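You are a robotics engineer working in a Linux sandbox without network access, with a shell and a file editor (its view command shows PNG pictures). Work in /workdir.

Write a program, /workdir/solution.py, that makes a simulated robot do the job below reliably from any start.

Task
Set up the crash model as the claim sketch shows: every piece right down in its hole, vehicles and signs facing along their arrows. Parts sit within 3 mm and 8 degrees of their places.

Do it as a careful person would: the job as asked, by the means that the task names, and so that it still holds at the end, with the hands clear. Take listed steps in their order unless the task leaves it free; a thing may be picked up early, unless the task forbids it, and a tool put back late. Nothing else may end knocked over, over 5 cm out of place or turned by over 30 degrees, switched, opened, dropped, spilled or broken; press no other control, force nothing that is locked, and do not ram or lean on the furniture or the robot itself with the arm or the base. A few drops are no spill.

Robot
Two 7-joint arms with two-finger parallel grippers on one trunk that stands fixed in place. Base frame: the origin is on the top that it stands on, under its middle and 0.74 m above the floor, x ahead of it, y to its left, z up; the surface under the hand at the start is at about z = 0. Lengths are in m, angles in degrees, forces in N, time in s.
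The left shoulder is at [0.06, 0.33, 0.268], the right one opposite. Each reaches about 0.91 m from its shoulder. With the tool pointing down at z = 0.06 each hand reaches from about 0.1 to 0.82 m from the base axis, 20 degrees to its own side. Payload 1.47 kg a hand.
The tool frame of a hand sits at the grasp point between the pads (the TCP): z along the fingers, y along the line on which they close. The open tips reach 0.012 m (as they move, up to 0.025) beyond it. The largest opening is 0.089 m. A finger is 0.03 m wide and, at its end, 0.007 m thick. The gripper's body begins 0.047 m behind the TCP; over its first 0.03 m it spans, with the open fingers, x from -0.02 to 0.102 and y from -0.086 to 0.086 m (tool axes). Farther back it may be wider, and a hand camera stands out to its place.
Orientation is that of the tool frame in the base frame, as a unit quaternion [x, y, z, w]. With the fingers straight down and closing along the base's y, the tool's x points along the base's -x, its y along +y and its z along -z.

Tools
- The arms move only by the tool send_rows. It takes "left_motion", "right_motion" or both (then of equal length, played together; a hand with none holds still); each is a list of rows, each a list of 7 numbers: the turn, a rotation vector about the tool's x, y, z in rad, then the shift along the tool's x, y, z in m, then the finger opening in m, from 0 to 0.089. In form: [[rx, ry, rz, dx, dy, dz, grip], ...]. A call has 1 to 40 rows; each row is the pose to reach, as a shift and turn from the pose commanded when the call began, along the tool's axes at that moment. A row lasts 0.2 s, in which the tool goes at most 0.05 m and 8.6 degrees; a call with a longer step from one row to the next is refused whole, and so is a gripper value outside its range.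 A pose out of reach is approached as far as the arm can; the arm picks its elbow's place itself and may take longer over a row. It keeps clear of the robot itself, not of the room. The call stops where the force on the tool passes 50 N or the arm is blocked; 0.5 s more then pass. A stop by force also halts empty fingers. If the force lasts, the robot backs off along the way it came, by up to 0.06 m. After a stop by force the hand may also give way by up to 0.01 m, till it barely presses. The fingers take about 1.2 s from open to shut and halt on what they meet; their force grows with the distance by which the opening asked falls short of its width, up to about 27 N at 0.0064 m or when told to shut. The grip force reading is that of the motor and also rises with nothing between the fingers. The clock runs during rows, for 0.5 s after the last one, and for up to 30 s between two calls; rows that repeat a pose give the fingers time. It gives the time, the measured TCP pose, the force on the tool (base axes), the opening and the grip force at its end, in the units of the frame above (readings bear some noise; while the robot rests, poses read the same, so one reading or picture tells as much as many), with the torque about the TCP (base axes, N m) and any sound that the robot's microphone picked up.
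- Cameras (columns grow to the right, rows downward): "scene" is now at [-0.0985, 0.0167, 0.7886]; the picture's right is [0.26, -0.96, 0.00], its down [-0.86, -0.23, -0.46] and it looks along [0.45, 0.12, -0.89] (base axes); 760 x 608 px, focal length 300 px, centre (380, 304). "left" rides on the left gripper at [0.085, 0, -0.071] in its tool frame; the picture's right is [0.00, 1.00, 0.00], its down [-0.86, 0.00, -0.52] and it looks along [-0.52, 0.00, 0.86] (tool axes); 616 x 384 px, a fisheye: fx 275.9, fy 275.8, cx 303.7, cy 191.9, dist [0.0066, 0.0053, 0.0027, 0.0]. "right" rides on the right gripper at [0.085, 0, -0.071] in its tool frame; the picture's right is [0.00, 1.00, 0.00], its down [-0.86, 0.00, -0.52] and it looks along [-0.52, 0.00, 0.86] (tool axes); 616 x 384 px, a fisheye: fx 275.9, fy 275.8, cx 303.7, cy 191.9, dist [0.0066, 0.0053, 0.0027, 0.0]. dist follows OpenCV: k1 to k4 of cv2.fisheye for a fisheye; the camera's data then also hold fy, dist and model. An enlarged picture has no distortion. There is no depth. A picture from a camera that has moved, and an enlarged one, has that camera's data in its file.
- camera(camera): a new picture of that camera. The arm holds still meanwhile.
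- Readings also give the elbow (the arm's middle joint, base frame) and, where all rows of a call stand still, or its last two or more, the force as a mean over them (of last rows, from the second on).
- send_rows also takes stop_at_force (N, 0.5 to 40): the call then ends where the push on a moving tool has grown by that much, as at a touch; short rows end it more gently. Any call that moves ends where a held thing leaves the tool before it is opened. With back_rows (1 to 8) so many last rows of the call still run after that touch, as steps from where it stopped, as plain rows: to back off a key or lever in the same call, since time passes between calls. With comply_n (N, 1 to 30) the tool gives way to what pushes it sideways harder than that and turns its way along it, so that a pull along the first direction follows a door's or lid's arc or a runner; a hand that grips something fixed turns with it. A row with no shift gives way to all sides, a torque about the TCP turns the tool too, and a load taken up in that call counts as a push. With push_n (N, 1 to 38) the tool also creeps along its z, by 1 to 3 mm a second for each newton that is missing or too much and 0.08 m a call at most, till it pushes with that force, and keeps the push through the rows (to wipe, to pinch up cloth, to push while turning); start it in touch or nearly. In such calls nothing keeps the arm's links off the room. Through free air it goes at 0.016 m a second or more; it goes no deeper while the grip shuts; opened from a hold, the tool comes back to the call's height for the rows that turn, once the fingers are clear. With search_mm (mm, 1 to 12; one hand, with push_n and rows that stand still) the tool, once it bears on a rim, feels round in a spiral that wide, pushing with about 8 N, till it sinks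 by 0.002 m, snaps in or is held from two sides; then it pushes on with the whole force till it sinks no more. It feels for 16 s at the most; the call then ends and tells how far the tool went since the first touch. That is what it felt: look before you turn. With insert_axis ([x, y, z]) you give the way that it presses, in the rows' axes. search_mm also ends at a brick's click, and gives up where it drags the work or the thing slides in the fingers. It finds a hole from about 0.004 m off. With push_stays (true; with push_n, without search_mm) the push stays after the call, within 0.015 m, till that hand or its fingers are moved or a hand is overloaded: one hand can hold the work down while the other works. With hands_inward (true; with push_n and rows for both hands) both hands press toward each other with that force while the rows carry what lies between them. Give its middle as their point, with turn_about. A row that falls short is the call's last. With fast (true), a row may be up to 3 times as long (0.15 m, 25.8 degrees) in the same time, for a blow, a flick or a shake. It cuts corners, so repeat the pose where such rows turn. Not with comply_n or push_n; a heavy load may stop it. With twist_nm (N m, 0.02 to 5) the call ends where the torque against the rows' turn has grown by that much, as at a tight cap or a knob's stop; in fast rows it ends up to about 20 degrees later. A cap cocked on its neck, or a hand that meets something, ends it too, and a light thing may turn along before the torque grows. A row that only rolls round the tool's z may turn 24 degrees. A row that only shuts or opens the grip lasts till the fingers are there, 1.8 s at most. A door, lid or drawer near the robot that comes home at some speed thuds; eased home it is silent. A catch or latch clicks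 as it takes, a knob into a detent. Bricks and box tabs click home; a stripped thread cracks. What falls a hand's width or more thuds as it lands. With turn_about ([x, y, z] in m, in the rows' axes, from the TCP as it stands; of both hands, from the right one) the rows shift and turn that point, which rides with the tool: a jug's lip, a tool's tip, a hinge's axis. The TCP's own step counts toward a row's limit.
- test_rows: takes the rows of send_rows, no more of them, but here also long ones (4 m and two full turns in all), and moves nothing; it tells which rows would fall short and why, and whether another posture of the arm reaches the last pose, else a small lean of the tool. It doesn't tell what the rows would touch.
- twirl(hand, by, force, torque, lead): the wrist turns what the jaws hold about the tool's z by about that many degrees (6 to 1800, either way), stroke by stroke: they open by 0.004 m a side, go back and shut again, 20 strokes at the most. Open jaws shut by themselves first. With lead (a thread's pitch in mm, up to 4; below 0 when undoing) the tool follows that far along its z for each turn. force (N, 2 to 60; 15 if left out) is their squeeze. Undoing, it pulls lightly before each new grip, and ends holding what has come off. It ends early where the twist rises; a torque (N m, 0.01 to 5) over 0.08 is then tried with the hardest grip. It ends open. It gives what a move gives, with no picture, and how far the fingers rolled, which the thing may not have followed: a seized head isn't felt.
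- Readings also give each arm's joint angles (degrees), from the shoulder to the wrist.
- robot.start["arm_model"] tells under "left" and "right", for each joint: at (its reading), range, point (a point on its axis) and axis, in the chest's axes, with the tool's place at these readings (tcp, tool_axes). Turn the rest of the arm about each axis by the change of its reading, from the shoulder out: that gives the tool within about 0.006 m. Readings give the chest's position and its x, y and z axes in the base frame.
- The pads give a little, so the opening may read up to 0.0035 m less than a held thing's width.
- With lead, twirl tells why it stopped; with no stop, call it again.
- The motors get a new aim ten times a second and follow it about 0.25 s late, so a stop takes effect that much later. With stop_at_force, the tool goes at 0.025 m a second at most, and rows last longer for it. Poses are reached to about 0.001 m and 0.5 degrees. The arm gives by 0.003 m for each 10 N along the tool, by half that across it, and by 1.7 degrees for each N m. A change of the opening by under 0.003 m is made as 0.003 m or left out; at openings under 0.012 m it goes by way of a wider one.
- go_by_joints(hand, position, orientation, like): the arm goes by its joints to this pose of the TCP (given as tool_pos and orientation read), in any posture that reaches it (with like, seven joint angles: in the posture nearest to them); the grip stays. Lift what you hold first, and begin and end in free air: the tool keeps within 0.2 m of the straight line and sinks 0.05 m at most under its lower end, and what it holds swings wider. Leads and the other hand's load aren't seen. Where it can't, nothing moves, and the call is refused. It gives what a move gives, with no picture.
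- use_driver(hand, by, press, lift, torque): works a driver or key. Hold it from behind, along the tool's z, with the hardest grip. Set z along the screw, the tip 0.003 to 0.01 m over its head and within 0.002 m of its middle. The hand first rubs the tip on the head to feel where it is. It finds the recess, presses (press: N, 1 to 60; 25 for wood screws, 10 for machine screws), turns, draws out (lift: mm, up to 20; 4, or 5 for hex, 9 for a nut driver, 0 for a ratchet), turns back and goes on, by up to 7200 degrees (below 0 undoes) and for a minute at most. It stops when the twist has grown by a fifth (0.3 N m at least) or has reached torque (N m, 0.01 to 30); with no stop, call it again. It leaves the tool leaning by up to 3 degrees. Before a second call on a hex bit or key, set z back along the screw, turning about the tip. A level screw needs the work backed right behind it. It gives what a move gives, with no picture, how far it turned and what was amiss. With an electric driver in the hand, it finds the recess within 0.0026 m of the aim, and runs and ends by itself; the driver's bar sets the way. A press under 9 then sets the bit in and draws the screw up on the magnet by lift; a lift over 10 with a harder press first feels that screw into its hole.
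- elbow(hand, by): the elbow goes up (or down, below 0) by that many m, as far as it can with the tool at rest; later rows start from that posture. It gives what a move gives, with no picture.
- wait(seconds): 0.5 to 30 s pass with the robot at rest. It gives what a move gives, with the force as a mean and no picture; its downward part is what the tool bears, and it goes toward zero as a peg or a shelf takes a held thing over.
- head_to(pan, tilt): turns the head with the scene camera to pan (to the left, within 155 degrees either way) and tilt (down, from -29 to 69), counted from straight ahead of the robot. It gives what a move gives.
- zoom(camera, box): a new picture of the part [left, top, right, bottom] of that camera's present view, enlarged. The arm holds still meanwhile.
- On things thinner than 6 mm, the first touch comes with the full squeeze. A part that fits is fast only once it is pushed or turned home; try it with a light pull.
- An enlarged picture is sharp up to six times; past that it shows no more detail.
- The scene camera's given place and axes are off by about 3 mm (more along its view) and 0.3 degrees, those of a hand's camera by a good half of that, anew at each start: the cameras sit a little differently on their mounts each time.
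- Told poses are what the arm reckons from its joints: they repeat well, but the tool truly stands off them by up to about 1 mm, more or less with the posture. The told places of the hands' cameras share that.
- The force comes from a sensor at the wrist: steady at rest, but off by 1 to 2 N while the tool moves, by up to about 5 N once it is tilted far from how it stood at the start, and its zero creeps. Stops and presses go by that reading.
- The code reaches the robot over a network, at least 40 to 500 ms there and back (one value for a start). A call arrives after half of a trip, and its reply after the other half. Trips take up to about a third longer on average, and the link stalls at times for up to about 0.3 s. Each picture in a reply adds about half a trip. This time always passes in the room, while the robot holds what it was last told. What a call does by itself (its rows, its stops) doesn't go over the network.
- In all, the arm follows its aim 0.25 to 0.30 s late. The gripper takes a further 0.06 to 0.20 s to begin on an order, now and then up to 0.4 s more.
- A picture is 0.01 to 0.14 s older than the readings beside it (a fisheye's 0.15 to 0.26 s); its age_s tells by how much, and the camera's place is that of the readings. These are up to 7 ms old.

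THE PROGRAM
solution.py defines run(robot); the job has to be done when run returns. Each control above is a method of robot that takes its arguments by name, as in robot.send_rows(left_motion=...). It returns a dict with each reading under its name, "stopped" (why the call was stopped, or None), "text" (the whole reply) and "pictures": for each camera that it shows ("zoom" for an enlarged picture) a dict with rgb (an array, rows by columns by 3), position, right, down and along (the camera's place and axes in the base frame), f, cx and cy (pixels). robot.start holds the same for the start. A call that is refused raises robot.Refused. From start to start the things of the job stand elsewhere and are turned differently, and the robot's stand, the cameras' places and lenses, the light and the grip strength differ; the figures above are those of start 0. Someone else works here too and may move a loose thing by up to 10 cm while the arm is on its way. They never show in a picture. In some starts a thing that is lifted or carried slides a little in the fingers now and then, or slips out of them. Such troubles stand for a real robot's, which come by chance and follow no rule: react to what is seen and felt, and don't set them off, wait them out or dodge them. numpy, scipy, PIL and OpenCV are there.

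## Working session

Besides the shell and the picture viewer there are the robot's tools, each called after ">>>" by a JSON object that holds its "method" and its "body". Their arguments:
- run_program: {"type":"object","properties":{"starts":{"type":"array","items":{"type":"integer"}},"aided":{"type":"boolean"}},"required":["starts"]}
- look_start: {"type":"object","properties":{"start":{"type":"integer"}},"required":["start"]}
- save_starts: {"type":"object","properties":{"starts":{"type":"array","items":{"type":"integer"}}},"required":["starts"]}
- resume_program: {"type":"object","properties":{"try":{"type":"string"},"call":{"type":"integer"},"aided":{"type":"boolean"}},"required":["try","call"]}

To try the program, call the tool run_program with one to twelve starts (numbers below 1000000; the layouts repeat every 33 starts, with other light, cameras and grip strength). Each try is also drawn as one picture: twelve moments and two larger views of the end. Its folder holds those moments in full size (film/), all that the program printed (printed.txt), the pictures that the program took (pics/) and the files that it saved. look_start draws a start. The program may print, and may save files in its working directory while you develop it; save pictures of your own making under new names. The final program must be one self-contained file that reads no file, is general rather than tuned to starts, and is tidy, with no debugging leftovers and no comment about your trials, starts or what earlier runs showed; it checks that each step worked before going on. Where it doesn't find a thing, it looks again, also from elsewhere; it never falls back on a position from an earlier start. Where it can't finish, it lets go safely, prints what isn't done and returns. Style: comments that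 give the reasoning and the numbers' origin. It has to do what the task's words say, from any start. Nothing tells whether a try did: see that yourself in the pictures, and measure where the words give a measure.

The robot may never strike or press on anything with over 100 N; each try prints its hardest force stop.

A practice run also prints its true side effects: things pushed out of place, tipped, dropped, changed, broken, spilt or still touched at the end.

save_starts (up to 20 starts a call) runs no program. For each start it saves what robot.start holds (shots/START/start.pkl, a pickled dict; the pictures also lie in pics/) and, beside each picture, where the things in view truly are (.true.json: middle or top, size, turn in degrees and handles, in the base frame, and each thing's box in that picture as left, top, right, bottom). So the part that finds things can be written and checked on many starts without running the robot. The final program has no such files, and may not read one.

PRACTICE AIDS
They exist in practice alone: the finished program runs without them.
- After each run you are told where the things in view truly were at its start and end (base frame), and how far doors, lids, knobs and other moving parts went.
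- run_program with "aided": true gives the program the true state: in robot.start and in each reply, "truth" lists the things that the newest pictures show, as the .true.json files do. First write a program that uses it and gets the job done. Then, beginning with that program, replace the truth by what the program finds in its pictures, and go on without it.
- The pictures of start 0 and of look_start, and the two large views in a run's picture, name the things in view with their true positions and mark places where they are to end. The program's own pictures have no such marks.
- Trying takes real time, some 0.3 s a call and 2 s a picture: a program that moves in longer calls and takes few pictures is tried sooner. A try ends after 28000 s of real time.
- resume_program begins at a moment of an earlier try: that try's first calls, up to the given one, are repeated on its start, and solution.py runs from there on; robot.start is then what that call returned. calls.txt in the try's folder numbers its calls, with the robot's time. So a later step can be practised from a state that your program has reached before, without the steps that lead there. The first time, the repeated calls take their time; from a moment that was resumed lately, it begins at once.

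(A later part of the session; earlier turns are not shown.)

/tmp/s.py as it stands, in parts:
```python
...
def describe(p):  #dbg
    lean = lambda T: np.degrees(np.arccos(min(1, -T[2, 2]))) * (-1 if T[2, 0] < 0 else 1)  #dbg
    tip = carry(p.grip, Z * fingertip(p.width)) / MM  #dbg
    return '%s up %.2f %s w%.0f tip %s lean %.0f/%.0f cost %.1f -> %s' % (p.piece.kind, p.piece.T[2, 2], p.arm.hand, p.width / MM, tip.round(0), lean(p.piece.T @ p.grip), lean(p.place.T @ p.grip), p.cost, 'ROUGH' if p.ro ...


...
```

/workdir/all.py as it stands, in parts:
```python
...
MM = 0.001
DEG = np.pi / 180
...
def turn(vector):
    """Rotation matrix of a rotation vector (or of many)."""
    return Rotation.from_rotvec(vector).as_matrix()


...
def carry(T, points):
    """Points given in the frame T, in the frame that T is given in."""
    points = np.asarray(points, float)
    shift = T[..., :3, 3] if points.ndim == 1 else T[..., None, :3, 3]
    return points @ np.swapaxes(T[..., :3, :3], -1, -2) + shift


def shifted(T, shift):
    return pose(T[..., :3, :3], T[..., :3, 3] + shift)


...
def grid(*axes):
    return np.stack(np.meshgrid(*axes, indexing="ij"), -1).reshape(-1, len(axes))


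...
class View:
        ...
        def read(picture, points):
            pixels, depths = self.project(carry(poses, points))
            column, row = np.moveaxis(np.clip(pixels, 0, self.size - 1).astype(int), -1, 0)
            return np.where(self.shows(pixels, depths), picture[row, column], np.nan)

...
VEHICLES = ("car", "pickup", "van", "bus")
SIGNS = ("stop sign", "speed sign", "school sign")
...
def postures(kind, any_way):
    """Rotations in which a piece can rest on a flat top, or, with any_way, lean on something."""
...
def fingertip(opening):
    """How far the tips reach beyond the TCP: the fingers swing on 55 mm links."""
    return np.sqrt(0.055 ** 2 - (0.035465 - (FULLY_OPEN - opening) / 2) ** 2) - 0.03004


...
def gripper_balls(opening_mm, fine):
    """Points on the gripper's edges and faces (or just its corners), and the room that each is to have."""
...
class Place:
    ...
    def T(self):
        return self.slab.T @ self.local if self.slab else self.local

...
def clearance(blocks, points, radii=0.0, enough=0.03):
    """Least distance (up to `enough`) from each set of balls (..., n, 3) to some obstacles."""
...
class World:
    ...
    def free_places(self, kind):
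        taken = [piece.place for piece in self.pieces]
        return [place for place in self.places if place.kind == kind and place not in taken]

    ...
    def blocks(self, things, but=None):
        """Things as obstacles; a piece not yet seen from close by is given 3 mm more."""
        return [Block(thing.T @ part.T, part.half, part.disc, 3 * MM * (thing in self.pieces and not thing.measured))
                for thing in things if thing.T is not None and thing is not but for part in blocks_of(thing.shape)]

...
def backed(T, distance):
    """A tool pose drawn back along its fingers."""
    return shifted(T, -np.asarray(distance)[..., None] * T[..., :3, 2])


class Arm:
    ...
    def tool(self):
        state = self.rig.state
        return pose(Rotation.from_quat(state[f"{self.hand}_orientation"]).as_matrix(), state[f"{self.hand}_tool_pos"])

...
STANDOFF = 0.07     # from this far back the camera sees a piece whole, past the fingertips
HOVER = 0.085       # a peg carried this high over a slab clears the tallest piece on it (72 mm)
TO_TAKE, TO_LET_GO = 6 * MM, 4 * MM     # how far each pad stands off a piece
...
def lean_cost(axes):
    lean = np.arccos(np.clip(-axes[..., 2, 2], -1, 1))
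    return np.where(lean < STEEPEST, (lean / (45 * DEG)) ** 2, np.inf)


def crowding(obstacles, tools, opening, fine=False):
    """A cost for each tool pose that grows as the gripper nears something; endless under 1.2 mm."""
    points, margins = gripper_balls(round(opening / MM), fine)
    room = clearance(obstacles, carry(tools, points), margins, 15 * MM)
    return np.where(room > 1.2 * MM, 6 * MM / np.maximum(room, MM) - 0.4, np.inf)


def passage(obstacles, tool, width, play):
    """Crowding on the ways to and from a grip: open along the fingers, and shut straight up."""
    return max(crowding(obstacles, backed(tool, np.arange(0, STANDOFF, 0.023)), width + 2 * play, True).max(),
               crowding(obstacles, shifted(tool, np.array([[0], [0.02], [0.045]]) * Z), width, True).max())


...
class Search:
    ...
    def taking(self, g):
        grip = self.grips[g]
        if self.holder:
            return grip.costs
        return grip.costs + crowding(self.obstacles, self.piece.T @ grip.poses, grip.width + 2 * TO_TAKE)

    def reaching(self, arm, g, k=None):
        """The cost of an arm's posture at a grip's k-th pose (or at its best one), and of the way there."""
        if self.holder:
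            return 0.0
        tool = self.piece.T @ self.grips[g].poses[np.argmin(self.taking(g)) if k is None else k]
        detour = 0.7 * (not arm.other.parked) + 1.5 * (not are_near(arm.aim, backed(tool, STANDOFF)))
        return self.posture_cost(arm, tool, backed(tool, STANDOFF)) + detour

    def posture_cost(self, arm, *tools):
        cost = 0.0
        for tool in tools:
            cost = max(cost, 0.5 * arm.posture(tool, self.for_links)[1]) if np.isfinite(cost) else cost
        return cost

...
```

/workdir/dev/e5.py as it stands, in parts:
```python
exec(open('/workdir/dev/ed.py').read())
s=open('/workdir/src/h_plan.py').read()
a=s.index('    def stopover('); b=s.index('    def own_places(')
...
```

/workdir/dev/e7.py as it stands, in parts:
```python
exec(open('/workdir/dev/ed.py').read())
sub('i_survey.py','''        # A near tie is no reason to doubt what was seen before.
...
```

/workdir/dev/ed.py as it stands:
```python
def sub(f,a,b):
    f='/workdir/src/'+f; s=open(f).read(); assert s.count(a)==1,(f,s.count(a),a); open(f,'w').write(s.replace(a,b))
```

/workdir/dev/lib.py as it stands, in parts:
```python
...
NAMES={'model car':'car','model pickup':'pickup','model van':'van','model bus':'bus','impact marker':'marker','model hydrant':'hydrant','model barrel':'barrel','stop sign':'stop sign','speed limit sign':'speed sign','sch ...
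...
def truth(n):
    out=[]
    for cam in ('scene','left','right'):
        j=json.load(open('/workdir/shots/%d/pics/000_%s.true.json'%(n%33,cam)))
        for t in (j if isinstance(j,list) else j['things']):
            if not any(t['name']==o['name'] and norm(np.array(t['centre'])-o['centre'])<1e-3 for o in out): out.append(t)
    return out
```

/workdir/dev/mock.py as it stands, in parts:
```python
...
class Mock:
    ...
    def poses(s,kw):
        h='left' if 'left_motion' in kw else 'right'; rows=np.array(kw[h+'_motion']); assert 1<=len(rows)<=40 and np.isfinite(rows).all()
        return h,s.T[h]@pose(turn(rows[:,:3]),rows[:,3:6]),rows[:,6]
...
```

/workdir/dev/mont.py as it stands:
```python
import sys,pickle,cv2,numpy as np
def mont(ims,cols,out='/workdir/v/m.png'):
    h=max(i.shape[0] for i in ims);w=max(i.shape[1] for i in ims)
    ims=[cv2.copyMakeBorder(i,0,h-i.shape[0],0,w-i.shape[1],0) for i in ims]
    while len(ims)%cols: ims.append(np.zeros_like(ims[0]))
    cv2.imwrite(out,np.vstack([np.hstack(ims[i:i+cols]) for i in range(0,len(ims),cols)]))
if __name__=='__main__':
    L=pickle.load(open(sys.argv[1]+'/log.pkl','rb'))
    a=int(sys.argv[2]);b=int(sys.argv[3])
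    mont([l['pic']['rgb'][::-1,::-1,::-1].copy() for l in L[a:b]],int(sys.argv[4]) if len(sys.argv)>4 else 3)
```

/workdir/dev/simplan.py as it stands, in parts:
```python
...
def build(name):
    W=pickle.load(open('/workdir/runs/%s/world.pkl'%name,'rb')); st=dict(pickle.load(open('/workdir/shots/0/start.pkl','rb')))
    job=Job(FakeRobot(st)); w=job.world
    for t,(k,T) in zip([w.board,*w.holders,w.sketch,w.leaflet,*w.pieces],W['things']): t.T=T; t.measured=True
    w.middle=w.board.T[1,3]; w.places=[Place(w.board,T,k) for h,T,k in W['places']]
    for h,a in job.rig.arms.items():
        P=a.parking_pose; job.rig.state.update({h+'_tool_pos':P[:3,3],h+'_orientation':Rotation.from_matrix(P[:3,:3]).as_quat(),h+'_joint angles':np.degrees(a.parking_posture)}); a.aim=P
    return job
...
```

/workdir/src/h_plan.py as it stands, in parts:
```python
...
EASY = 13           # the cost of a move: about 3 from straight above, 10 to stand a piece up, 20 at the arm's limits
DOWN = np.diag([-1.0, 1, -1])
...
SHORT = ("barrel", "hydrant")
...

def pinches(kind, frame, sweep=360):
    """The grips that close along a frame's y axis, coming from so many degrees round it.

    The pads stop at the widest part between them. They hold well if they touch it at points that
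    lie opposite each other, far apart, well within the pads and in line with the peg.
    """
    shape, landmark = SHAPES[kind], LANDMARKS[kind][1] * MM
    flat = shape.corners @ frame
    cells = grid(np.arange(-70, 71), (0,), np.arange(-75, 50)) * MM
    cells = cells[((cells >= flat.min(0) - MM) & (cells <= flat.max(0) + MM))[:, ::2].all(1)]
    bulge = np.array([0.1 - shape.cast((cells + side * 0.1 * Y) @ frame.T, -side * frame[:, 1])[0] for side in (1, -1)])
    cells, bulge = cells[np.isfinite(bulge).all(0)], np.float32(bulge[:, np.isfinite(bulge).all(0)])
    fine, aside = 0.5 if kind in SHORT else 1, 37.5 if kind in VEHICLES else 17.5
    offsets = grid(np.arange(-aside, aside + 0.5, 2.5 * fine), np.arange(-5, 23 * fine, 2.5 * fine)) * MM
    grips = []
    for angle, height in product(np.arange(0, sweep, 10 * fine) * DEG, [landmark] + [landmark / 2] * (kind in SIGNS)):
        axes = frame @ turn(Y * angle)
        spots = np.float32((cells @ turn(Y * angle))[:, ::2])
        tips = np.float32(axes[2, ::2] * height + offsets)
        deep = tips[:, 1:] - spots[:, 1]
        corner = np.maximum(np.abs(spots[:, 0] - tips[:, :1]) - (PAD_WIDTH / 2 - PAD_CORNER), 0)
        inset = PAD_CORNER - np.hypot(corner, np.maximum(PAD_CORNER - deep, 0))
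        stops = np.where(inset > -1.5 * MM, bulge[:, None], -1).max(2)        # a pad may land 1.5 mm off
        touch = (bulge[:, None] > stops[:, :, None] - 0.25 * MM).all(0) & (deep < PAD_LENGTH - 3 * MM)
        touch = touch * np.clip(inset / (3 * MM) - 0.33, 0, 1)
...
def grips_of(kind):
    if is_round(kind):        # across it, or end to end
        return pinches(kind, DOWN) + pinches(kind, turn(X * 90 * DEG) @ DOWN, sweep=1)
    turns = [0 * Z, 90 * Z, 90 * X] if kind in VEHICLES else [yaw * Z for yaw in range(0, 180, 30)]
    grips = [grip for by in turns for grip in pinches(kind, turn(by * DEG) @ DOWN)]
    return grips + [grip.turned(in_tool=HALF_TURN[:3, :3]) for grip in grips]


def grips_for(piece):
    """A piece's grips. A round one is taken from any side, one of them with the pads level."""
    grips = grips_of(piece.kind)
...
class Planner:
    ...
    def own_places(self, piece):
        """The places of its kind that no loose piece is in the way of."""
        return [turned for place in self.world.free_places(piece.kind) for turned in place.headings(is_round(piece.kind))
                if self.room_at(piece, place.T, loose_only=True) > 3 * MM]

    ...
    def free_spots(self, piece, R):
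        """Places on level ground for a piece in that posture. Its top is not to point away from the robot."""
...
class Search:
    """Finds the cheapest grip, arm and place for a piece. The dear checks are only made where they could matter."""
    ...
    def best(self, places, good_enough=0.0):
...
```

```bash
cd /workdir; sed -n 1,110p src/b_shapes.py; grep -h "MOVE.*sign up -\?0\.[0-3]" runs/0[12]*/log.txt | cut -c1-150
```

```text
# ---------------------------------------------------------------- the things of the job

# Colours as the cameras show them on a well lit face.
COLOURS = {
    "red": (165, 32, 35), "blue": (32, 62, 140), "white": (200, 200, 197), "yellow": (195, 160, 25),
    "orange": (205, 92, 25), "pink": (200, 45, 125), "green": (45, 112, 52), "brown": (85, 55, 33),
    "cream": (205, 195, 140), "grey": (128, 130, 135), "peg": (62, 63, 67), "black": (28, 28, 30),
    "wood": (184, 143, 98), "desk": (122, 106, 83), "road": (76, 79, 82), "lawn": (105, 142, 84),
    "paving": (165, 165, 156), "sand": (200, 188, 150), "brick": (150, 70, 54), "pond": (100, 150, 195),
    "paper": (195, 195, 190), "pale road": (135, 137, 142), "pale lawn": (145, 180, 135),
    "pale sand": (195, 183, 158), "pale paving": (180, 181, 180),
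}
COLOUR_INDEX = {name: index for index, name in enumerate(COLOURS)}
UNKNOWN = len(COLOURS)

# All sizes are measured from close pictures. A piece's origin is where its peg's axis meets the
# board when it is right down; z is up. Vehicles point along x and signs face along x.
PEG_LENGTH = 9 * MM


def peg(top=0.0):
    return "peg", np.vstack([box((-4, 4), (-4, 4), (-7.6, top)), box((-2.8, 2.8), (-2.8, 2.8), (-9,))])


def vehicle(colour, length, waist, cabin, roof, pillars, extra=()):
    """`cabin`: x of its rear and front at the waist, then at the roof. `pillars`: x between side windows."""
    end = length / 2
    rear, front, roof_rear, roof_front = cabin
    body = [(-end, 3), (end, 3), (end, waist - 3.2), (end - 7.1, waist), (-end, waist)]
    house = [(rear, waist), (front, waist), (roof_front, roof), (roof_rear, roof)]
    parts = [peg(3), (colour, bevelled(prism(body, (-13, 13)), 0.9)),
             (colour, bevelled(prism(house, (-12.05, 12.05)), 0.9)), *extra]
    sill, lintel = waist + 2.15, roof - 2.25

    def wall(z):
        return np.interp(z, (waist, roof), (rear, roof_rear)), np.interp(z, (waist, roof), (front, roof_front))

    for which, out in ((0, -0.2), (1, 0.2)):        # rear window and windscreen
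        glass = [(wall(z)[which] + k * out, z) for z in (waist + 1.3, lintel) for k in (1, -1)]
        parts.append(("black", prism(glass, (-10, 10))))
    low, high = ([wall(z)[0] + 2, *pillars, wall(z)[1] - 1.9] for z in (sill, lintel))
    for k in range(len(pillars) + 1):
        pane = [(low[k] + 0.95, sill), (low[k + 1] - 0.95, sill), (high[k + 1] - 0.95, lintel), (high[k] + 0.95, lintel)]
        parts.append(("black", prism(pane, (-12.2, 12.2))))
    for x, side in product((-0.31 * length, 0.31 * length), (1, -1)):
        for shade, radius, ys in (("black", 5.46, (9.75, 13.8)), ("grey", 3, (13.5, 14.1))):
            disc = lathe((radius, side * ys[0]), (radius, side * ys[1]), sides=14)
            parts.append((shade, disc[:, [0, 2, 1]] + (x, 0, 5.45)))
    for side in (1, -1):
        parts.append(("cream", box((end - 1, end + 0.4), (side * 5.6, side * 10.7), (waist - 7.3, waist - 4.5))))
    return Shape(parts)


def post(colour, height, *parts):
    return Shape([peg(), (colour, lathe((6.9, 0), (6.9, 8.1), (2.3, 10.4))), (colour, lathe((2.3, 10.3), (2.3, height))),
                  *parts])


def sign(outline, *faces):
    """A plate with this outline (y, z about its middle, 52 mm up); `faces`: (colour, share) on its front."""
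    def plate(share, xs):
        return prism(np.array(outline) * share, xs)[:, [1, 0, 2]] + (0, 0, 52.1)
    print_ = [(colour, plate(share, (2.4, 2.65 + 0.05 * k))) for k, (colour, share) in enumerate(faces)]
    return post("grey", 54 + min(z for _, z in outline), ("grey", plate(1, (-2.6, 2.6))), *print_)


def hydrant():
    nozzle = lathe((2.3, -7.4), (2.3, 7.4), sides=12)
    return Shape([peg(), ("red", lathe((7.9, 0), (7.9, 2.1), (5.9, 3))), ("red", lathe((5.9, 2.5), (5.9, 17.9))),
                  ("red", lathe((5.9, 17.7), (6.9, 18.8), (4.4, 23.7), (1, 26))),
                  ("red", nozzle[:, [2, 0, 1]] + (0, 0, 13.9)), ("red", nozzle[:, [0, 2, 1]] + (0, 0, 13.9))], 0.7)


SHAPES = {
    "car": vehicle("red", 68, 13.9, (-24.1, 14.8, -17.6, 6.3), 23, (-5.5,)),
    "pickup": vehicle("blue", 74, 15.9, (-5.8, 18.8, -4.9, 12.1), 26.9, (),
                      [("black", box((-34.1, -8.1), (-10.5, 10.5), (15, 16.2)))]),
    "van": vehicle("white", 72, 16.9, (-35.9, 25.6, -35.1, 17.4), 30, (-17.7, -0.35)),
    "bus": vehicle("yellow", 87.9, 17.95, (-43.95, 30.9, -43.7, 28.1), 33.95, np.arange(6) * 10.27 - 33.6),
    "marker": post("pink", 39, ("pink", lathe((2.3, 37.5), (6.9, 37.9), (6.9, 50), (3.9, 53)))),
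    "hydrant": hydrant(),
    "barrel": Shape([peg(), ("black", lathe((9, 0), (9, 3.05))), ("orange", lathe((7.55, 3.05), (7.5, 22.1), (6.7, 23))),
                     ("white", lathe((7.77, 8.1), (7.77, 11.15))), ("white", lathe((7.77, 15.15), (7.77, 18.2)))], 0.7),
    "stop sign": sign(lathe((14.35, 0), sides=8)[:, :2], ("red", 0.9)),
    "speed sign": sign(grid((-11.1, 11.1), (-13.1, 13.1)), ("black", 0.98), ("white", 0.91)),
    "school sign": sign([(17, 0), (0, 17), (-17, 0), (0, -17)], ("black", 0.98), ("yellow", 0.9)),
    "tree": post("brown", 23, ("green", lathe((6.2, 21.6), (13.4, 26), (15.3, 31), (16.1, 38), (15.3, 45), (12.8, 51),
                                              (8.2, 56), (3.6, 59.3)))),
    "lamp": post("black", 54.2, ("cream", lathe((6.65, 54.2), (6.65, 64.3))),
                 ("black", lathe((6.8, 64.3), (6.8, 66.1), (1.2, 72)))),
}

# The board's and the sketch's map share axes: x to the right and y up on the sketch. Rows: x, y, turn.
HOLES = [(-110, 105, 0), (-150, 70, 0), (-66, 70, 0), (-22, 88, 0), (22, 88, 0), (110, 105, 0), (72, 70, 0),
         (150, 70, 0), (12, 32, 0), (-110, 22, 0), (125, 22, 0), (-110, -22, 0), (-40, -22, 0), (33, -30, 15),
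         (125, -22, 0), (-150, -70, 0), (-66, -70, 0), (-110, -105, 0), (22, -105, 0), (72, -70, 0),
         (150, -70, 0), (125, -105, 0)]
HOLE_POSES = np.array([pose(turn(Z * a * DEG), (x * MM, y * MM, 0)) for x, y, a in HOLES])
BOARD_TOP, HOLDER_TOP = 20 * MM, 18 * MM


def street_map(road, lawn, paving, sand):
    """The crossing as rectangles (colour, xs, ys, layer); a higher layer is printed over a lower."""
    patches = [(road, (-180, 180), (-135, 135), 0)]
    for ground, sx, sy in ((lawn, -1, 1), (paving, 1, 1), (sand, -1, -1), (lawn, 1, -1)):
        patches += [("white", (45.05 * sx, 180 * sx), (45.05 * sy, 135 * sy), 1),
                    (ground, (54.2 * sx, 180 * sx), (54.2 * sy, 135 * sy), 2)]
    patches += [("white", (53.9, 72.25), (y - 3.42, y + 3.42), 1) for y in np.arange(-3, 4) * 12.22]
[117] MOVE stop sign up -0.09 left w27 tip [-4.  0. 40.] lean -35/60 cost 12.8 -> OWN t=606
[154] MOVE school sign up 0.19 right w5 tip [ 0.  2. 39.] lean -20/60 cost 11.4 -> OWN t=900
[213] MOVE school sign up -0.11 left w14 tip [ 2.  0. 14.] lean 6/6 cost 5.8 -> flat [-1.   0.  -0.1] t=918
[216] MOVE school sign up -0.07 right w5 tip [-5.  0. 17.] lean -44/50 cost 18.9 -> OWN t=949
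[224] MOVE school sign up -0.07 right w5 tip [-6.  0. 11.] lean -44/50 cost 24.2 -> OWN t=1056
[230] MOVE school sign up -0.07 right w5 tip [-6.  0. 11.] lean -44/50 cost 25.4 -> OWN t=1164
[239] MOVE school sign up -0.08 right w5 tip [-6.  0. 11.] lean -44/50 cost 24.4 -> OWN t=1273
[250] MOVE school sign up -0.07 right w5 tip [-6.  0. 11.] lean -44/50 cost 24.6 -> OWN t=1387
[256] MOVE school sign up -0.07 right w5 tip [-6.  0. 11.] lean -44/50 cost 25.7 -> OWN t=1496
[266] MOVE school sign up -0.07 right w5 tip [-6.  0. 11.] lean -44/50 cost 24.0 -> OWN t=1604
[152] MOVE school sign up -0.07 left w14 tip [ 1.  0. 15.] lean 16/16 cost 6.8 -> flat [ 1.  -0.  -0.1] t=795
[157] MOVE school sign up -0.05 left w5 tip [ 8.  0. 15.] lean 63/-30 cost 9.8 -> OWN t=842
[133] MOVE school sign up -0.07 right w14 tip [ 1.  0. 15.] lean 17/16 cost 7.5 -> flat [ 1.  -0.  -0.1] t=613
[173] MOVE school sign up -0.05 right w14 tip [ 1.  0. 15.] lean 17/16 cost 6.6 -> flat [ 1.  -0.  -0.1] t=694
[238] MOVE school sign up -0.07 left w14 tip [ 1.  0. 15.] lean 17/16 cost 6.6 -> flat [ 1.  -0.  -0.1] t=945
[392] MOVE school sign up -0.04 left w14 tip [ 1.  0. 15.] lean 18/16 cost 6.5 -> flat [ 1.  -0.  -0.1] t=1266
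[394] MOVE school sign up -0.03 right w5 tip [ 6.  0. 14.] lean 52/-40 cost 11.9 -> OWN t=1299
[153] MOVE stop sign up -0.07 left w14 tip [ 0.  0. 13.] lean -16/-16 cost 8.2 -> flat [ 1.   0.  -0.1] t=720
[170] MOVE stop sign up -0.07 left w27 tip [10.  0. 44.] lean 64/-30 cost 14.5 -> OWN t=786
```

```bash
cd /workdir; ls runs | grep w_ | tr '\n' ' '; cat dev/mkworlds.py | head -60; python - <<'E'
import json,glob
for n in range(33):
    seen={}
    for f in glob.glob('/workdir/shots/%d/pics/*.true.json'%n):
        d=json.load(open(f))
        if n==0 and not seen: print(str(d)[:700])
        break
E
```

```text
mock_w_23_3 mock_w_24_2 mock_w_25_0 mock_w_30_1 mock_w_4_2 mock_w_8_1 w_0 w_1 w_10 w_11 w_12 w_13 w_14 w_15 w_16 w_17 w_18 w_19 w_2 w_20 w_21 w_22 w_23 w_24 w_25 w_26 w_27 w_28 w_29 w_3 w_30 w_31 w_32 w_4 w_5 w_6 w_7 w_8 w_9 exec(open('/workdir/dev/lib.py').read())
W0=pickle.load(open('runs/012_start1/world.pkl','rb'))
for n in range(33):
    st=pickle.load(open('shots/%d/start.pkl'%n,'rb')); w=World(); rig=Rig(FakeRobot(st),w); pic=st['pictures']['scene']
    v=View(pic,camera_pose(pic),np.ones(3)); v.name='scene'; v.body=[(TRUNK,pose())]+[p for a in rig.arms.values() for p in a.parts('scene')]
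    sh=[]
    for th in [w.board,w.sketch,w.leaflet,*w.holders]:
        T,s=find_flat(rig.expect(v,th),th,w.ground(th)); th.T=flat_pose(th,*T[:2,3],yaw_of(T)); sh.append(round(s,2))
    yb=w.board.T[1,3]; g=w.ground()
    if sh[2]<0.5: w.leaflet.T=flat_pose(w.leaflet,w.sketch.T[0,3],2*yb-w.sketch.T[1,3],-np.pi/2)
    note=[]
    for t in truth(n):
        if t['name'] not in NAMES: continue
        k=NAMES[t['name']]; p=next((p for p in w.pieces if p.kind==k and p.T is None),None)
        if p is None: continue
        yaw=(t['yaw']-90*(k in SIGNS))*DEG; c=np.array(t['centre']); cand=[]
        for any_way in (False,True):
            for R in postures(k,any_way):
                if abs(np.degrees(np.arccos(np.clip(R[2,2],-1,1)))-t['tilt'])<(4 if not any_way else 12):
                    R2=R if is_round(k) and t['tilt']>30 else turn(Z*(yaw-np.arctan2(R[1,0],R[0,0])))@R
                    cand.append(pose(R2,c-R2@p.shape.centre))
            if cand: break
        if any_way: note.append((k,t['tilt']))
        cand=np.array(cand); sc=rig.expect(v).colour_score(p.shape,cand,1)-1e3*np.array([abs(g.gap_below(p.shape)(T)[0]) for T in cand])
        p.T=cand[np.argmax(sc)]; gap=g.gap_below(p.shape)(p.T)[0]
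        if abs(gap)<0.004: p.T=shifted(p.T,-Z*gap)
        else: note.append((k,'gap',round(gap*1000)))
    for p in w.pieces:
        if p.T is None:
            note.append('missing '+p.kind); p.T=w.board.T@next(T for h,T,k in W0['places'] if k==p.kind)
    os.makedirs('runs/w_%d'%n,exist_ok=True)
    pickle.dump(dict(things=[(t.kind,t.T) for t in [w.board,*w.holders,w.sketch,w.leaflet,*w.pieces]],places=W0['places']),open('runs/w_%d/world.pkl'%n,'wb'))
    print(n,sh,w.board.T[:2,3].round(2),[h.T[:2,3].round(2).tolist() for h in w.holders],note,flush=True)
{'time_s': 0.0, 'things': [{'name': 'model pickup', 'centre': [0.224, -0.329, 0.018], 'size': [0.074, 0.028, 0.036], 'yaw': -170.0, 'tilt': 0, 'foot_top_z': [0.0, 0.036], 'box': [530, 351, 547, 380]}, {'name': 'model car', 'centre': [0.082, 0.164, 0.016], 'size': [0.068, 0.028, 0.032], 'yaw': -158.0, 'tilt': 0, 'foot_top_z': [0.0, 0.032], 'box': [337, 355, 349, 383]}, {'name': 'model bus', 'centre': [0.453, 0.381, 0.023], 'size': [0.088, 0.028, 0.043], 'yaw': 13.0, 'tilt': 17, 'foot_top_z': [-0.011, 0.056], 'box': [308, 232, 321, 252]}, {'name': 'model van', 'centre': [0.353, -0.333, 0.019], 'size': [0.072, 0.028, 0.039], 'yaw': -89.0, 'tilt': 20, 'foot_top_z': [-0.011, 0.05], 'box': [527, 3
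```

```bash
cd /workdir; cat > dev/t61.py <<'E'
exec(open('/workdir/dev/lib.py').read())
for n in range(33):
    o=[(NAMES[t['name']],t['tilt'],np.round(np.array(t['centre'])*1000).astype(int).tolist()) for t in truth(n) if t['name'] in NAMES and t['tilt']>30]
    print(n,len([t for t in truth(n) if t['name'] in NAMES]),o)
for k in SIGNS: 
    r=postures(k,False)[:,2]; print(k,np.unique(r.round(3),axis=0))
E
python dev/t61.py
```

```text
0 14 []
1 15 []
2 15 [('school sign', 79, [416, -406, 13]), ('tree', 90, [322, -556, 16])]
3 15 [('van', 95, [433, -182, 14]), ('barrel', 95, [187, 328, 9])]
4 15 [('bus', 94, [188, 496, 14])]
5 15 [('bus', 94, [178, 558, 14])]
6 15 [('van', 95, [498, -119, 14])]
7 15 [('bus', 94, [175, 459, 14])]
8 15 []
9 15 [('van', 95, [178, -352, 14])]
10 15 [('bus', 94, [426, 559, 14]), ('tree', 76, [486, 462, 14])]
11 15 [('bus', 94, [188, 509, 14])]
12 14 [('school sign', 94, [428, -418, 5]), ('tree', 135, [528, 269, 28])]
13 15 [('pickup', 96, [367, -316, 14]), ('car', 90, [142, 487, 14])]
14 15 []
15 15 [('pickup', 96, [256, -463, 14])]
16 15 []
17 15 []
18 14 [('bus', 94, [426, 626, 14])]
19 15 [('van', 95, [221, -329, 14])]
20 15 [('bus', 94, [468, 496, 14]), ('barrel', 95, [458, -382, 9])]
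21 15 [('pickup', 96, [248, -139, 14])]
22 15 []
23 15 [('van', 95, [224, -316, 14])]
24 15 [('pickup', 96, [197, -414, 14]), ('bus', 94, [269, 367, 14]), ('van', 95, [257, -280, 14])]
25 15 [('tree', 75, [17, -245, 13])]
26 15 [('school sign', 94, [389, -376, 5])]
27 15 [('car', 99, [213, 432, 14]), ('van', 95, [183, -323, 14]), ('hydrant', 92, [182, 352, 8]), ('tree', 76, [446, -549, 13])]
28 15 [('barrel', 95, [298, 272, 9]), ('tree', 75, [442, -503, 13])]
29 15 [('barrel', 95, [188, 275, 9]), ('tree', 76, [530, 538, 14])]
30 15 [('bus', 94, [165, 436, 14]), ('van', 95, [455, -423, 14])]
31 15 [('bus', 94, [167, 400, 14]), ('barrel', 95, [281, 174, 9])]
32 15 [('pickup', 96, [156, -152, 14])]
stop sign [[-0.997  0.    -0.073]
 [ 0.    -0.991  0.137]
 [-0.     0.    -1.   ]
 [ 0.     0.     1.   ]
 [ 0.     0.991  0.137]
 [ 0.997  0.    -0.073]]
speed sign [[-0.997  0.    -0.073]
 [ 0.    -0.994  0.109]
 [-0.     0.    -1.   ]
 [ 0.     0.     1.   ]
 [ 0.     0.994  0.109]
 [ 0.307 -0.945  0.116]
 [ 0.307  0.945  0.116]
 [ 0.997  0.    -0.074]]
school sign [[-0.998  0.    -0.069]
 [ 0.    -0.981  0.192]
 [ 0.     0.     1.   ]
 [ 0.     0.981  0.192]
 [ 0.998 -0.    -0.069]]
```

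```bash
cd /workdir; python - <<'E'
exec(open('dev/ed.py').read())
sub('h_plan.py','''def pinches(kind, frame, sweep=360):
    """The grips that close along a frame's y axis, coming from so many degrees round it.
''','''def pinches(kind, frame, sweep=360, fine=False):
    """The grips that close along a frame's y axis, coming from so many degrees round it, in coarse or fine steps.
''')
sub('h_plan.py','''    fine, aside = 0.5 if kind in SHORT else 1, 37.5 if kind in VEHICLES else 17.5
    offsets = grid(np.arange(-aside, aside + 0.5, 2.5 * fine), np.arange(-5, 23 * fine, 2.5 * fine)) * MM
    grips = []
    for angle, height in product(np.arange(0, sweep, 10 * fine) * DEG, [landmark] + [landmark / 2] * (kind in SIGNS)):
''','''    step, aside, beyond = 0.5 if fine else 1, 37.5 if kind in VEHICLES else 17.5, 11.5 if fine else 23
    offsets = grid(np.arange(-aside, aside + 0.5, 2.5 * step), np.arange(-5, beyond, 2.5 * step)) * MM
    grips = []
    for angle, height in product(np.arange(0, sweep, 10 * step) * DEG, [landmark] + [landmark / 2] * (kind in SIGNS)):
''')
sub('h_plan.py','''        return pinches(kind, DOWN) + pinches(kind, turn(X * 90 * DEG) @ DOWN, sweep=1)
''','''        return pinches(kind, DOWN, 360, kind in SHORT) + pinches(kind, turn(X * 90 * DEG) @ DOWN, 1, kind in SHORT)
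''')
sub('h_plan.py','''    grips = [grip for by in turns for grip in pinches(kind, turn(by * DEG) @ DOWN)]
''','''    grips = [grip for by in turns for grip in pinches(kind, turn(by * DEG) @ DOWN)]
    if kind in SIGNS and MODE>0:
        grips += pinches(kind, DOWN, fine=True)
    if kind in SIGNS and MODE>1:
        grips += pinches(kind, turn(X*45*DEG)@DOWN, fine=True)+pinches(kind, turn(X*-45*DEG)@DOWN, fine=True)
''')
E
cat > dev/t62.py <<'E'
exec(open('/workdir/dev/simplan.py').read().split("if __name__")[0])
job=build('w_12'); w=job.world; rig=job.rig; P=job.planner
for p in w.pieces:
    if p.kind not in ('tree','lamp'):
        pl=w.free_places(p.kind)[0]; p.T=pl.T; p.place=pl
MODE=int(sys.argv[1])
for i in (8,9,10,11):
  p=w.pieces[i]; pl=p.place; p.place=None
  t=time.time(); grips_of(p.kind); print(p.kind,len(grips_of(p.kind)),'%.1fs'%(time.time()-t))
  for face in (1,-1):
    rests=postures(p.kind,False); R=rests[np.argmax(rests[:,2,0]*face)]
    res=[]; t=time.time()
    for f in P.free_spots(p,R):
        p.T=f.T; r=Search(rig,p).best(P.own_places(p),good_enough=0); res.append(r)
    ok=[r for r in res if r]; b=min(ok,key=lambda r:r.cost,default=None)
    print('  face',face,'%d of %d'%(len(ok),len(res)),'easy',sum(r.cost<EASY for r in ok),b and describe(b),'%.1fs'%(time.time()-t),flush=True)
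  p.T=pl.T; p.place=pl
E
export OMP_NUM_THREADS=1; (python dev/t62.py 0; python dev/t62.py 2) > v/a.txt & python dev/t62.py 1; wait; cat v/a.txt
```

```text
stop sign 1204 6.3s
  face 1 8 of 28 easy 8 stop sign up -0.07 left w5 tip [ 7.  0. 15.] lean 59/-35 cost 9.8 -> OWN 6.5s
  face -1 8 of 28 easy 6 stop sign up -0.07 right w5 tip [-8.  0. 15.] lean 64/-30 cost 10.5 -> OWN 6.8s
stop sign 1204 0.0s
  face 1 9 of 28 easy 9 stop sign up -0.07 left w5 tip [ 8.  0. 15.] lean 64/-30 cost 10.3 -> OWN 6.5s
  face -1 9 of 28 easy 9 stop sign up -0.07 left w27 tip [-7.  0. 40.] lean 49/-45 cost 10.7 -> OWN 6.7s
speed sign 1184 6.3s
  face 1 9 of 28 easy 5 speed sign up -0.07 left w5 tip [ 8.  0. 15.] lean 64/-30 cost 12.2 -> OWN 10.3s
  face -1 9 of 28 easy 9 speed sign up -0.07 right w5 tip [-7.  0. 15.] lean 59/-35 cost 9.8 -> OWN 9.0s
school sign 1170 6.8s
  face 1 0 of 28 easy 0 None 3.5s
  face -1 8 of 28 easy 6 school sign up -0.07 left w5 tip [-8.  0. 10.] lean 64/-30 cost 10.8 -> OWN 3.3s
stop sign 792 4.4s
  face 1 8 of 28 easy 8 stop sign up -0.07 left w5 tip [ 8.  0. 15.] lean 64/-30 cost 10.0 -> OWN 2.2s
  face -1 8 of 28 easy 6 stop sign up -0.07 right w5 tip [-8.  0. 15.] lean 64/-30 cost 10.5 -> OWN 2.0s
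stop sign 792 0.0s
  face 1 9 of 28 easy 8 stop sign up -0.07 left w5 tip [ 8.  0. 15.] lean 64/-30 cost 10.3 -> OWN 2.2s
  face -1 9 of 28 easy 8 stop sign up -0.07 right w27 tip [-6.  0. 41.] lean 44/-50 cost 10.9 -> OWN 2.0s
speed sign 752 4.4s
  face 1 8 of 28 easy 3 speed sign up -0.07 left w5 tip [ 8.  0. 15.] lean 64/-30 cost 12.2 -> OWN 2.9s
  face -1 9 of 28 easy 9 speed sign up -0.07 right w5 tip [-8.  0. 15.] lean 64/-30 cost 9.8 -> OWN 2.6s
school sign 792 4.5s
  face 1 0 of 28 easy 0 None 1.4s
  face -1 6 of 28 easy 5 school sign up -0.07 left w5 tip [-8.  0. 10.] lean 64/-30 cost 10.8 -> OWN 1.4s
stop sign 1472 9.9s
  face 1 8 of 28 easy 8 stop sign up -0.07 left w5 tip [ 7.  0. 15.] lean 59/-35 cost 9.8 -> OWN 8.2s
  face -1 8 of 28 easy 6 stop sign up -0.07 right w5 tip [-8.  0. 15.] lean 64/-30 cost 10.5 -> OWN 8.8s
stop sign 1472 0.0s
  face 1 11 of 28 easy 9 stop sign up -0.07 left w5 tip [ 8.  0. 15.] lean 64/-30 cost 10.3 -> OWN 8.6s
  face -1 13 of 28 easy 9 stop sign up -0.07 left w27 tip [-7.  0. 40.] lean 49/-45 cost 10.7 -> OWN 7.5s
speed sign 1184 10.0s
  face 1 9 of 28 easy 5 speed sign up -0.07 left w5 tip [ 8.  0. 15.] lean 64/-30 cost 12.2 -> OWN 9.5s
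  face -1 9 of 28 easy 9 speed sign up -0.07 right w5 tip [-7.  0. 15.] lean 59/-35 cost 9.8 -> OWN 8.4s
school sign 1438 9.6s
  face 1 3 of 28 easy 0 school sign up -0.07 right w24 tip [ 7. 10. 42.] lean -43/63 cost 19.3 -> OWN 6.7s
  face -1 12 of 28 easy 6 school sign up -0.07 left w5 tip [-8.  0. 10.] lean 64/-30 cost 10.8 -> OWN 6.4s
```

```bash
cd /workdir; cat > dev/t63.py <<'E'
exec(open('/workdir/dev/simplan.py').read().split("if __name__")[0])
lean=lambda T:np.degrees(np.arccos(-T[2,2]))*(-1 if T[2,0]<0 else 1)
job=build('w_12'); w=job.world; rig=job.rig; P=job.planner
for p in w.pieces:
    if p.kind not in ('tree','lamp'):
        pl=w.free_places(p.kind)[0]; p.T=pl.T; p.place=pl
MODE=1
def why(p):
  S=Search(rig,p); place=P.own_places(p)[0]; print('place',place.T[:3,3].round(3),'piece',p.T[:3,3].round(4),p.T[:3,2].round(2),p.T[:3,0].round(2))
  known=S.extra+lean_cost(place.T[:3,:3]@S.axes)
  for g in np.flatnonzero(np.isfinite(known)):
    grip=S.grips[g]; t=S.taking(g); puts=place.T@grip.poses; c=crowding(S.obstacles,puts,grip.width+2*TO_LET_GO)
    ok=np.isfinite(t+c)
    if not np.isfinite(t).any(): continue
    k=np.argmin(t+c) if ok.any() else np.argmin(t)
    print(g,'w%.0f'%(grip.width/MM),'tip',(carry(grip.poses[k],Z*fingertip(grip.width))/MM).round(1),'lean %.0f/%.0f'%(lean(p.T@grip.poses[0]),lean(puts[0])),'known %.1f'%known[g],'take %d put %d both %d'%(np.isfinite(t).sum(),np.isfinite(c).sum(),ok.sum()),
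      'reach',['%.1f'%S.reaching(a,g,k) for a in S.arms],'putreach',['%.1f'%S.posture_cost(a,puts[k],shifted(puts[k],Z*HOVER),backed(puts[k],STANDOFF)) for a in S.arms],
      'pass %.1f %.1f'%(passage(S.obstacles,p.T@grip.poses[k],grip.width,TO_TAKE),passage(S.obstacles,puts[k],grip.width,TO_LET_GO)))
p=w.pieces[11]; p.place=None
rests=postures(p.kind,False); R=rests[np.argmax(rests[:,2,0])]
F=P.free_spots(p,R); print([((f.T@np.r_[p.shape.centre,1])[:3]*1000).round().tolist() for f in F[::7]])
for i in (5,6):
  p.T=F[i].T; why(p)
E
OMP_NUM_THREADS=1 python dev/t63.py
```

```text
[[260.0, -259.0, 23.0], [320.0, 321.0, 23.0], [140.0, -139.0, 5.0], [140.0, 141.0, 5.0]]
place [ 0.415 -0.129  0.02 ] piece [ 0.275 -0.233  0.025] [-0.5  -0.86 -0.07] [-0.03 -0.06  1.  ]
13 w5 tip [ 3.8  0.  19.5] lean -34/60 known 4.6 take 1 put 1 both 1 reach ['inf', 'inf'] putreach ['inf', 'inf'] pass 1.8 inf
118 w5 tip [ 4.7  0.  18.5] lean -44/50 known 6.9 take 3 put 0 both 0 reach ['inf', 'inf'] putreach ['inf', '1.0'] pass inf inf
121 w5 tip [ 4.1  0.  13.6] lean -39/55 known 5.6 take 7 put 10 both 7 reach ['inf', 'inf'] putreach ['inf', 'inf'] pass 2.1 inf
124 w5 tip [ 3.3  0.  17.8] lean -34/60 known 4.6 take 4 put 4 both 4 reach ['inf', 'inf'] putreach ['inf', 'inf'] pass 2.2 inf
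184 w5 tip [8.  0.  9.8] lean 64/-30 known 2.5 take 4 put 5 both 4 reach ['inf', 'inf'] putreach ['inf', '0.2'] pass inf inf
188 w5 tip [ 6.4  0.  14.1] lean 54/-40 known 2.2 take 2 put 3 both 2 reach ['inf', 'inf'] putreach ['inf', '0.5'] pass 2.6 inf
192 w5 tip [ 4.2  0.  13.2] lean 44/-50 known 2.2 take 3 put 0 both 0 reach ['inf', 'inf'] putreach ['inf', '0.8'] pass 3.3 inf
196 w5 tip [ 3.8  0.  19.5] lean 34/-60 known 2.3 take 1 put 0 both 0 reach ['inf', 'inf'] putreach ['inf', 'inf'] pass 1.8 inf
289 w5 tip [8.  0.  9.8] lean 64/-30 known 2.5 take 13 put 15 both 13 reach ['inf', 'inf'] putreach ['inf', '0.2'] pass inf inf
292 w5 tip [ 7.  0. 12.] lean 59/-35 known 2.3 take 10 put 5 both 3 reach ['inf', 'inf'] putreach ['inf', '0.4'] pass 2.5 inf
295 w5 tip [ 6.5  0.  12.4] lean 54/-40 known 2.2 take 11 put 15 both 11 reach ['inf', 'inf'] putreach ['inf', '0.6'] pass 2.2 inf
298 w5 tip [ 6.2  0.  18. ] lean 49/-45 known 2.2 take 9 put 9 both 5 reach ['inf', 'inf'] putreach ['inf', '1.4'] pass 2.1 inf
301 w5 tip [ 5.   0.  12.3] lean 44/-50 known 2.2 take 10 put 0 both 0 reach ['inf', 'inf'] putreach ['inf', '0.9'] pass 2.0 inf
304 w5 tip [ 4.1  0.  13.6] lean 39/-55 known 2.2 take 7 put 0 both 0 reach ['inf', 'inf'] putreach ['inf', 'inf'] pass 2.1 inf
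307 w5 tip [ 3.3  0.  17.8] lean 34/-60 known 2.3 take 4 put 0 both 0 reach ['inf', 'inf'] putreach ['inf', 'inf'] pass 2.2 inf
place [ 0.415 -0.129  0.02 ] piece [ 0.26  -0.229  0.025] [-0.   -1.   -0.07] [-0.   -0.07  1.  ]
9 w5 tip [ 4.2  0.  13.2] lean -44/50 known 6.9 take 3 put 0 both 0 reach ['inf', '4.3'] putreach ['inf', '1.1'] pass 3.3 inf
13 w5 tip [ 3.8  0.  19.5] lean -34/60 known 4.6 take 1 put 1 both 1 reach ['inf', '5.0'] putreach ['inf', 'inf'] pass 1.8 inf
115 w5 tip [ 6.2  0.  18. ] lean -49/45 known 8.4 take 7 put 15 both 7 reach ['inf', '4.0'] putreach ['inf', '0.9'] pass inf inf
118 w5 tip [ 5.   0.  12.3] lean -44/50 known 6.9 take 10 put 0 both 0 reach ['inf', '4.3'] putreach ['inf', '1.1'] pass 2.0 inf
121 w5 tip [ 4.1  0.  13.6] lean -39/55 known 5.6 take 7 put 10 both 7 reach ['inf', '4.5'] putreach ['inf', 'inf'] pass 2.1 inf
124 w5 tip [ 3.3  0.  17.8] lean -34/60 known 4.6 take 4 put 4 both 4 reach ['inf', '5.0'] putreach ['inf', 'inf'] pass 2.2 inf
184 w5 tip [8.  0.  9.8] lean 64/-30 known 2.5 take 4 put 5 both 4 reach ['inf', 'inf'] putreach ['inf', '0.2'] pass 2.1 inf
188 w5 tip [ 6.4  0.  14.1] lean 54/-40 known 2.2 take 2 put 3 both 2 reach ['inf', '4.0'] putreach ['inf', '0.5'] pass 2.6 inf
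192 w5 tip [ 4.2  0.  13.2] lean 44/-50 known 2.2 take 3 put 0 both 0 reach ['inf', '5.1'] putreach ['inf', '0.8'] pass 3.3 inf
196 w5 tip [ 3.8  0.  19.5] lean 34/-60 known 2.3 take 1 put 0 both 0 reach ['inf', '5.3'] putreach ['inf', 'inf'] pass 1.8 inf
289 w5 tip [8.  0.  9.8] lean 64/-30 known 2.5 take 13 put 15 both 13 reach ['inf', 'inf'] putreach ['inf', '0.2'] pass 2.1 inf
292 w5 tip [ 7.  0. 12.] lean 59/-35 known 2.3 take 10 put 5 both 3 reach ['inf', '5.2'] putreach ['inf', '0.4'] pass 2.5 inf
295 w5 tip [ 6.5  0.  12.4] lean 54/-40 known 2.2 take 11 put 15 both 11 reach ['inf', '4.0'] putreach ['inf', '0.6'] pass 2.2 inf
298 w5 tip [ 6.2  0.  18. ] lean 49/-45 known 2.2 take 9 put 9 both 5 reach ['inf', '4.0'] putreach ['inf', '1.4'] pass 2.1 inf
301 w5 tip [ 5.   0.  12.3] lean 44/-50 known 2.2 take 10 put 0 both 0 reach ['inf', '5.1'] putreach ['inf', '0.9'] pass 2.0 inf
304 w5 tip [ 4.1  0.  13.6] lean 39/-55 known 2.2 take 7 put 0 both 0 reach ['inf', '5.5'] putreach ['inf', 'inf'] pass 2.1 inf
307 w5 tip [ 3.3  0.  17.8] lean 34/-60 known 2.3 take 4 put 0 both 0 reach ['inf', '5.3'] putreach ['inf', 'inf'] pass 2.2 inf
```

```bash
cd /workdir; cat >> dev/t63.py <<'E'
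print('----')
S=Search(rig,p); place=P.own_places(p)[0]
for t in w.known(): print(t.kind,(t.T[:3,3]*1000).round(),end='; ')
for g in (289,295,298):
  grip=S.grips[g]; t=S.taking(g); puts=place.T@grip.poses; c=crowding(S.obstacles,puts,grip.width+2*TO_LET_GO); k=np.argmin(t+c); tool=puts[k]
  print(); print(tool.round(3))
  for name,tools,op in (('back',backed(tool,np.arange(0,STANDOFF,0.023)),grip.width+2*TO_LET_GO),('up',shifted(tool,np.array([[0],[0.02],[0.045]])*Z),grip.width)):
    pts,m=gripper_balls(round(op/MM),True)
    for th in w.known([p]):
        r=clearance(w.blocks([th]),carry(tools,pts),m,15*MM)
        if r.min()<0.004: print(g,name,th.kind,(r/MM).round(1))
E
OMP_NUM_THREADS=1 python dev/t63.py | sed -n '/----/,$p'
```

```text
----
board [345.  21.  20.]; holder [ 316. -278.   18.]; holder [304. 336.  18.]; sketch [ 521. -244.    0.]; leaflet [524. 360.   0.]; car [323.  61.  20.]; pickup [315. -12.  20.]; van [ 367. -104.   20.]; bus [433.  43.  20.]; marker [377.   9.  20.]; hydrant [275.  87.  20.]; barrel [323. 131.  20.]; barrel [240.  -1.  20.]; stop sign [415.  87.  20.]; stop sign [275. -51.  20.]; speed sign [275. 171.  20.]; school sign [ 260. -229.   25.]; tree [ 484. -285.    9.]; tree [539. 260.  51.]; lamp [ 416. -278.   18.]; 
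[[-0.    -1.     0.     0.415]
 [-0.866  0.     0.5   -0.149]
 [-0.5   -0.    -0.866  0.051]
 [ 0.     0.     0.     1.   ]]
289 back board [ 3.7 15.  15.  15. ]
289 back lamp [-6.7 -7.3  4.8 15. ]
289 up board [ 3.9 15.  15. ]
289 up lamp [-6.7 -7.7  5.6]

[[-0.    -1.     0.     0.415]
 [-0.766  0.     0.643 -0.151]
 [-0.643 -0.    -0.766  0.051]
 [ 0.     0.     0.     1.   ]]
295 back lamp [-9.6 -6.6 -5.7 12.9]
295 up lamp [-9.6 -6.  -8.9]

[[-0.    -1.     0.     0.415]
 [-0.707  0.     0.707 -0.152]
 [-0.707 -0.    -0.707  0.055]
 [ 0.     0.     0.     1.   ]]
298 back lamp [-7.4 -7.8 -8.  10.4]
298 up lamp [-7.4 -9.2 -7.9]
```

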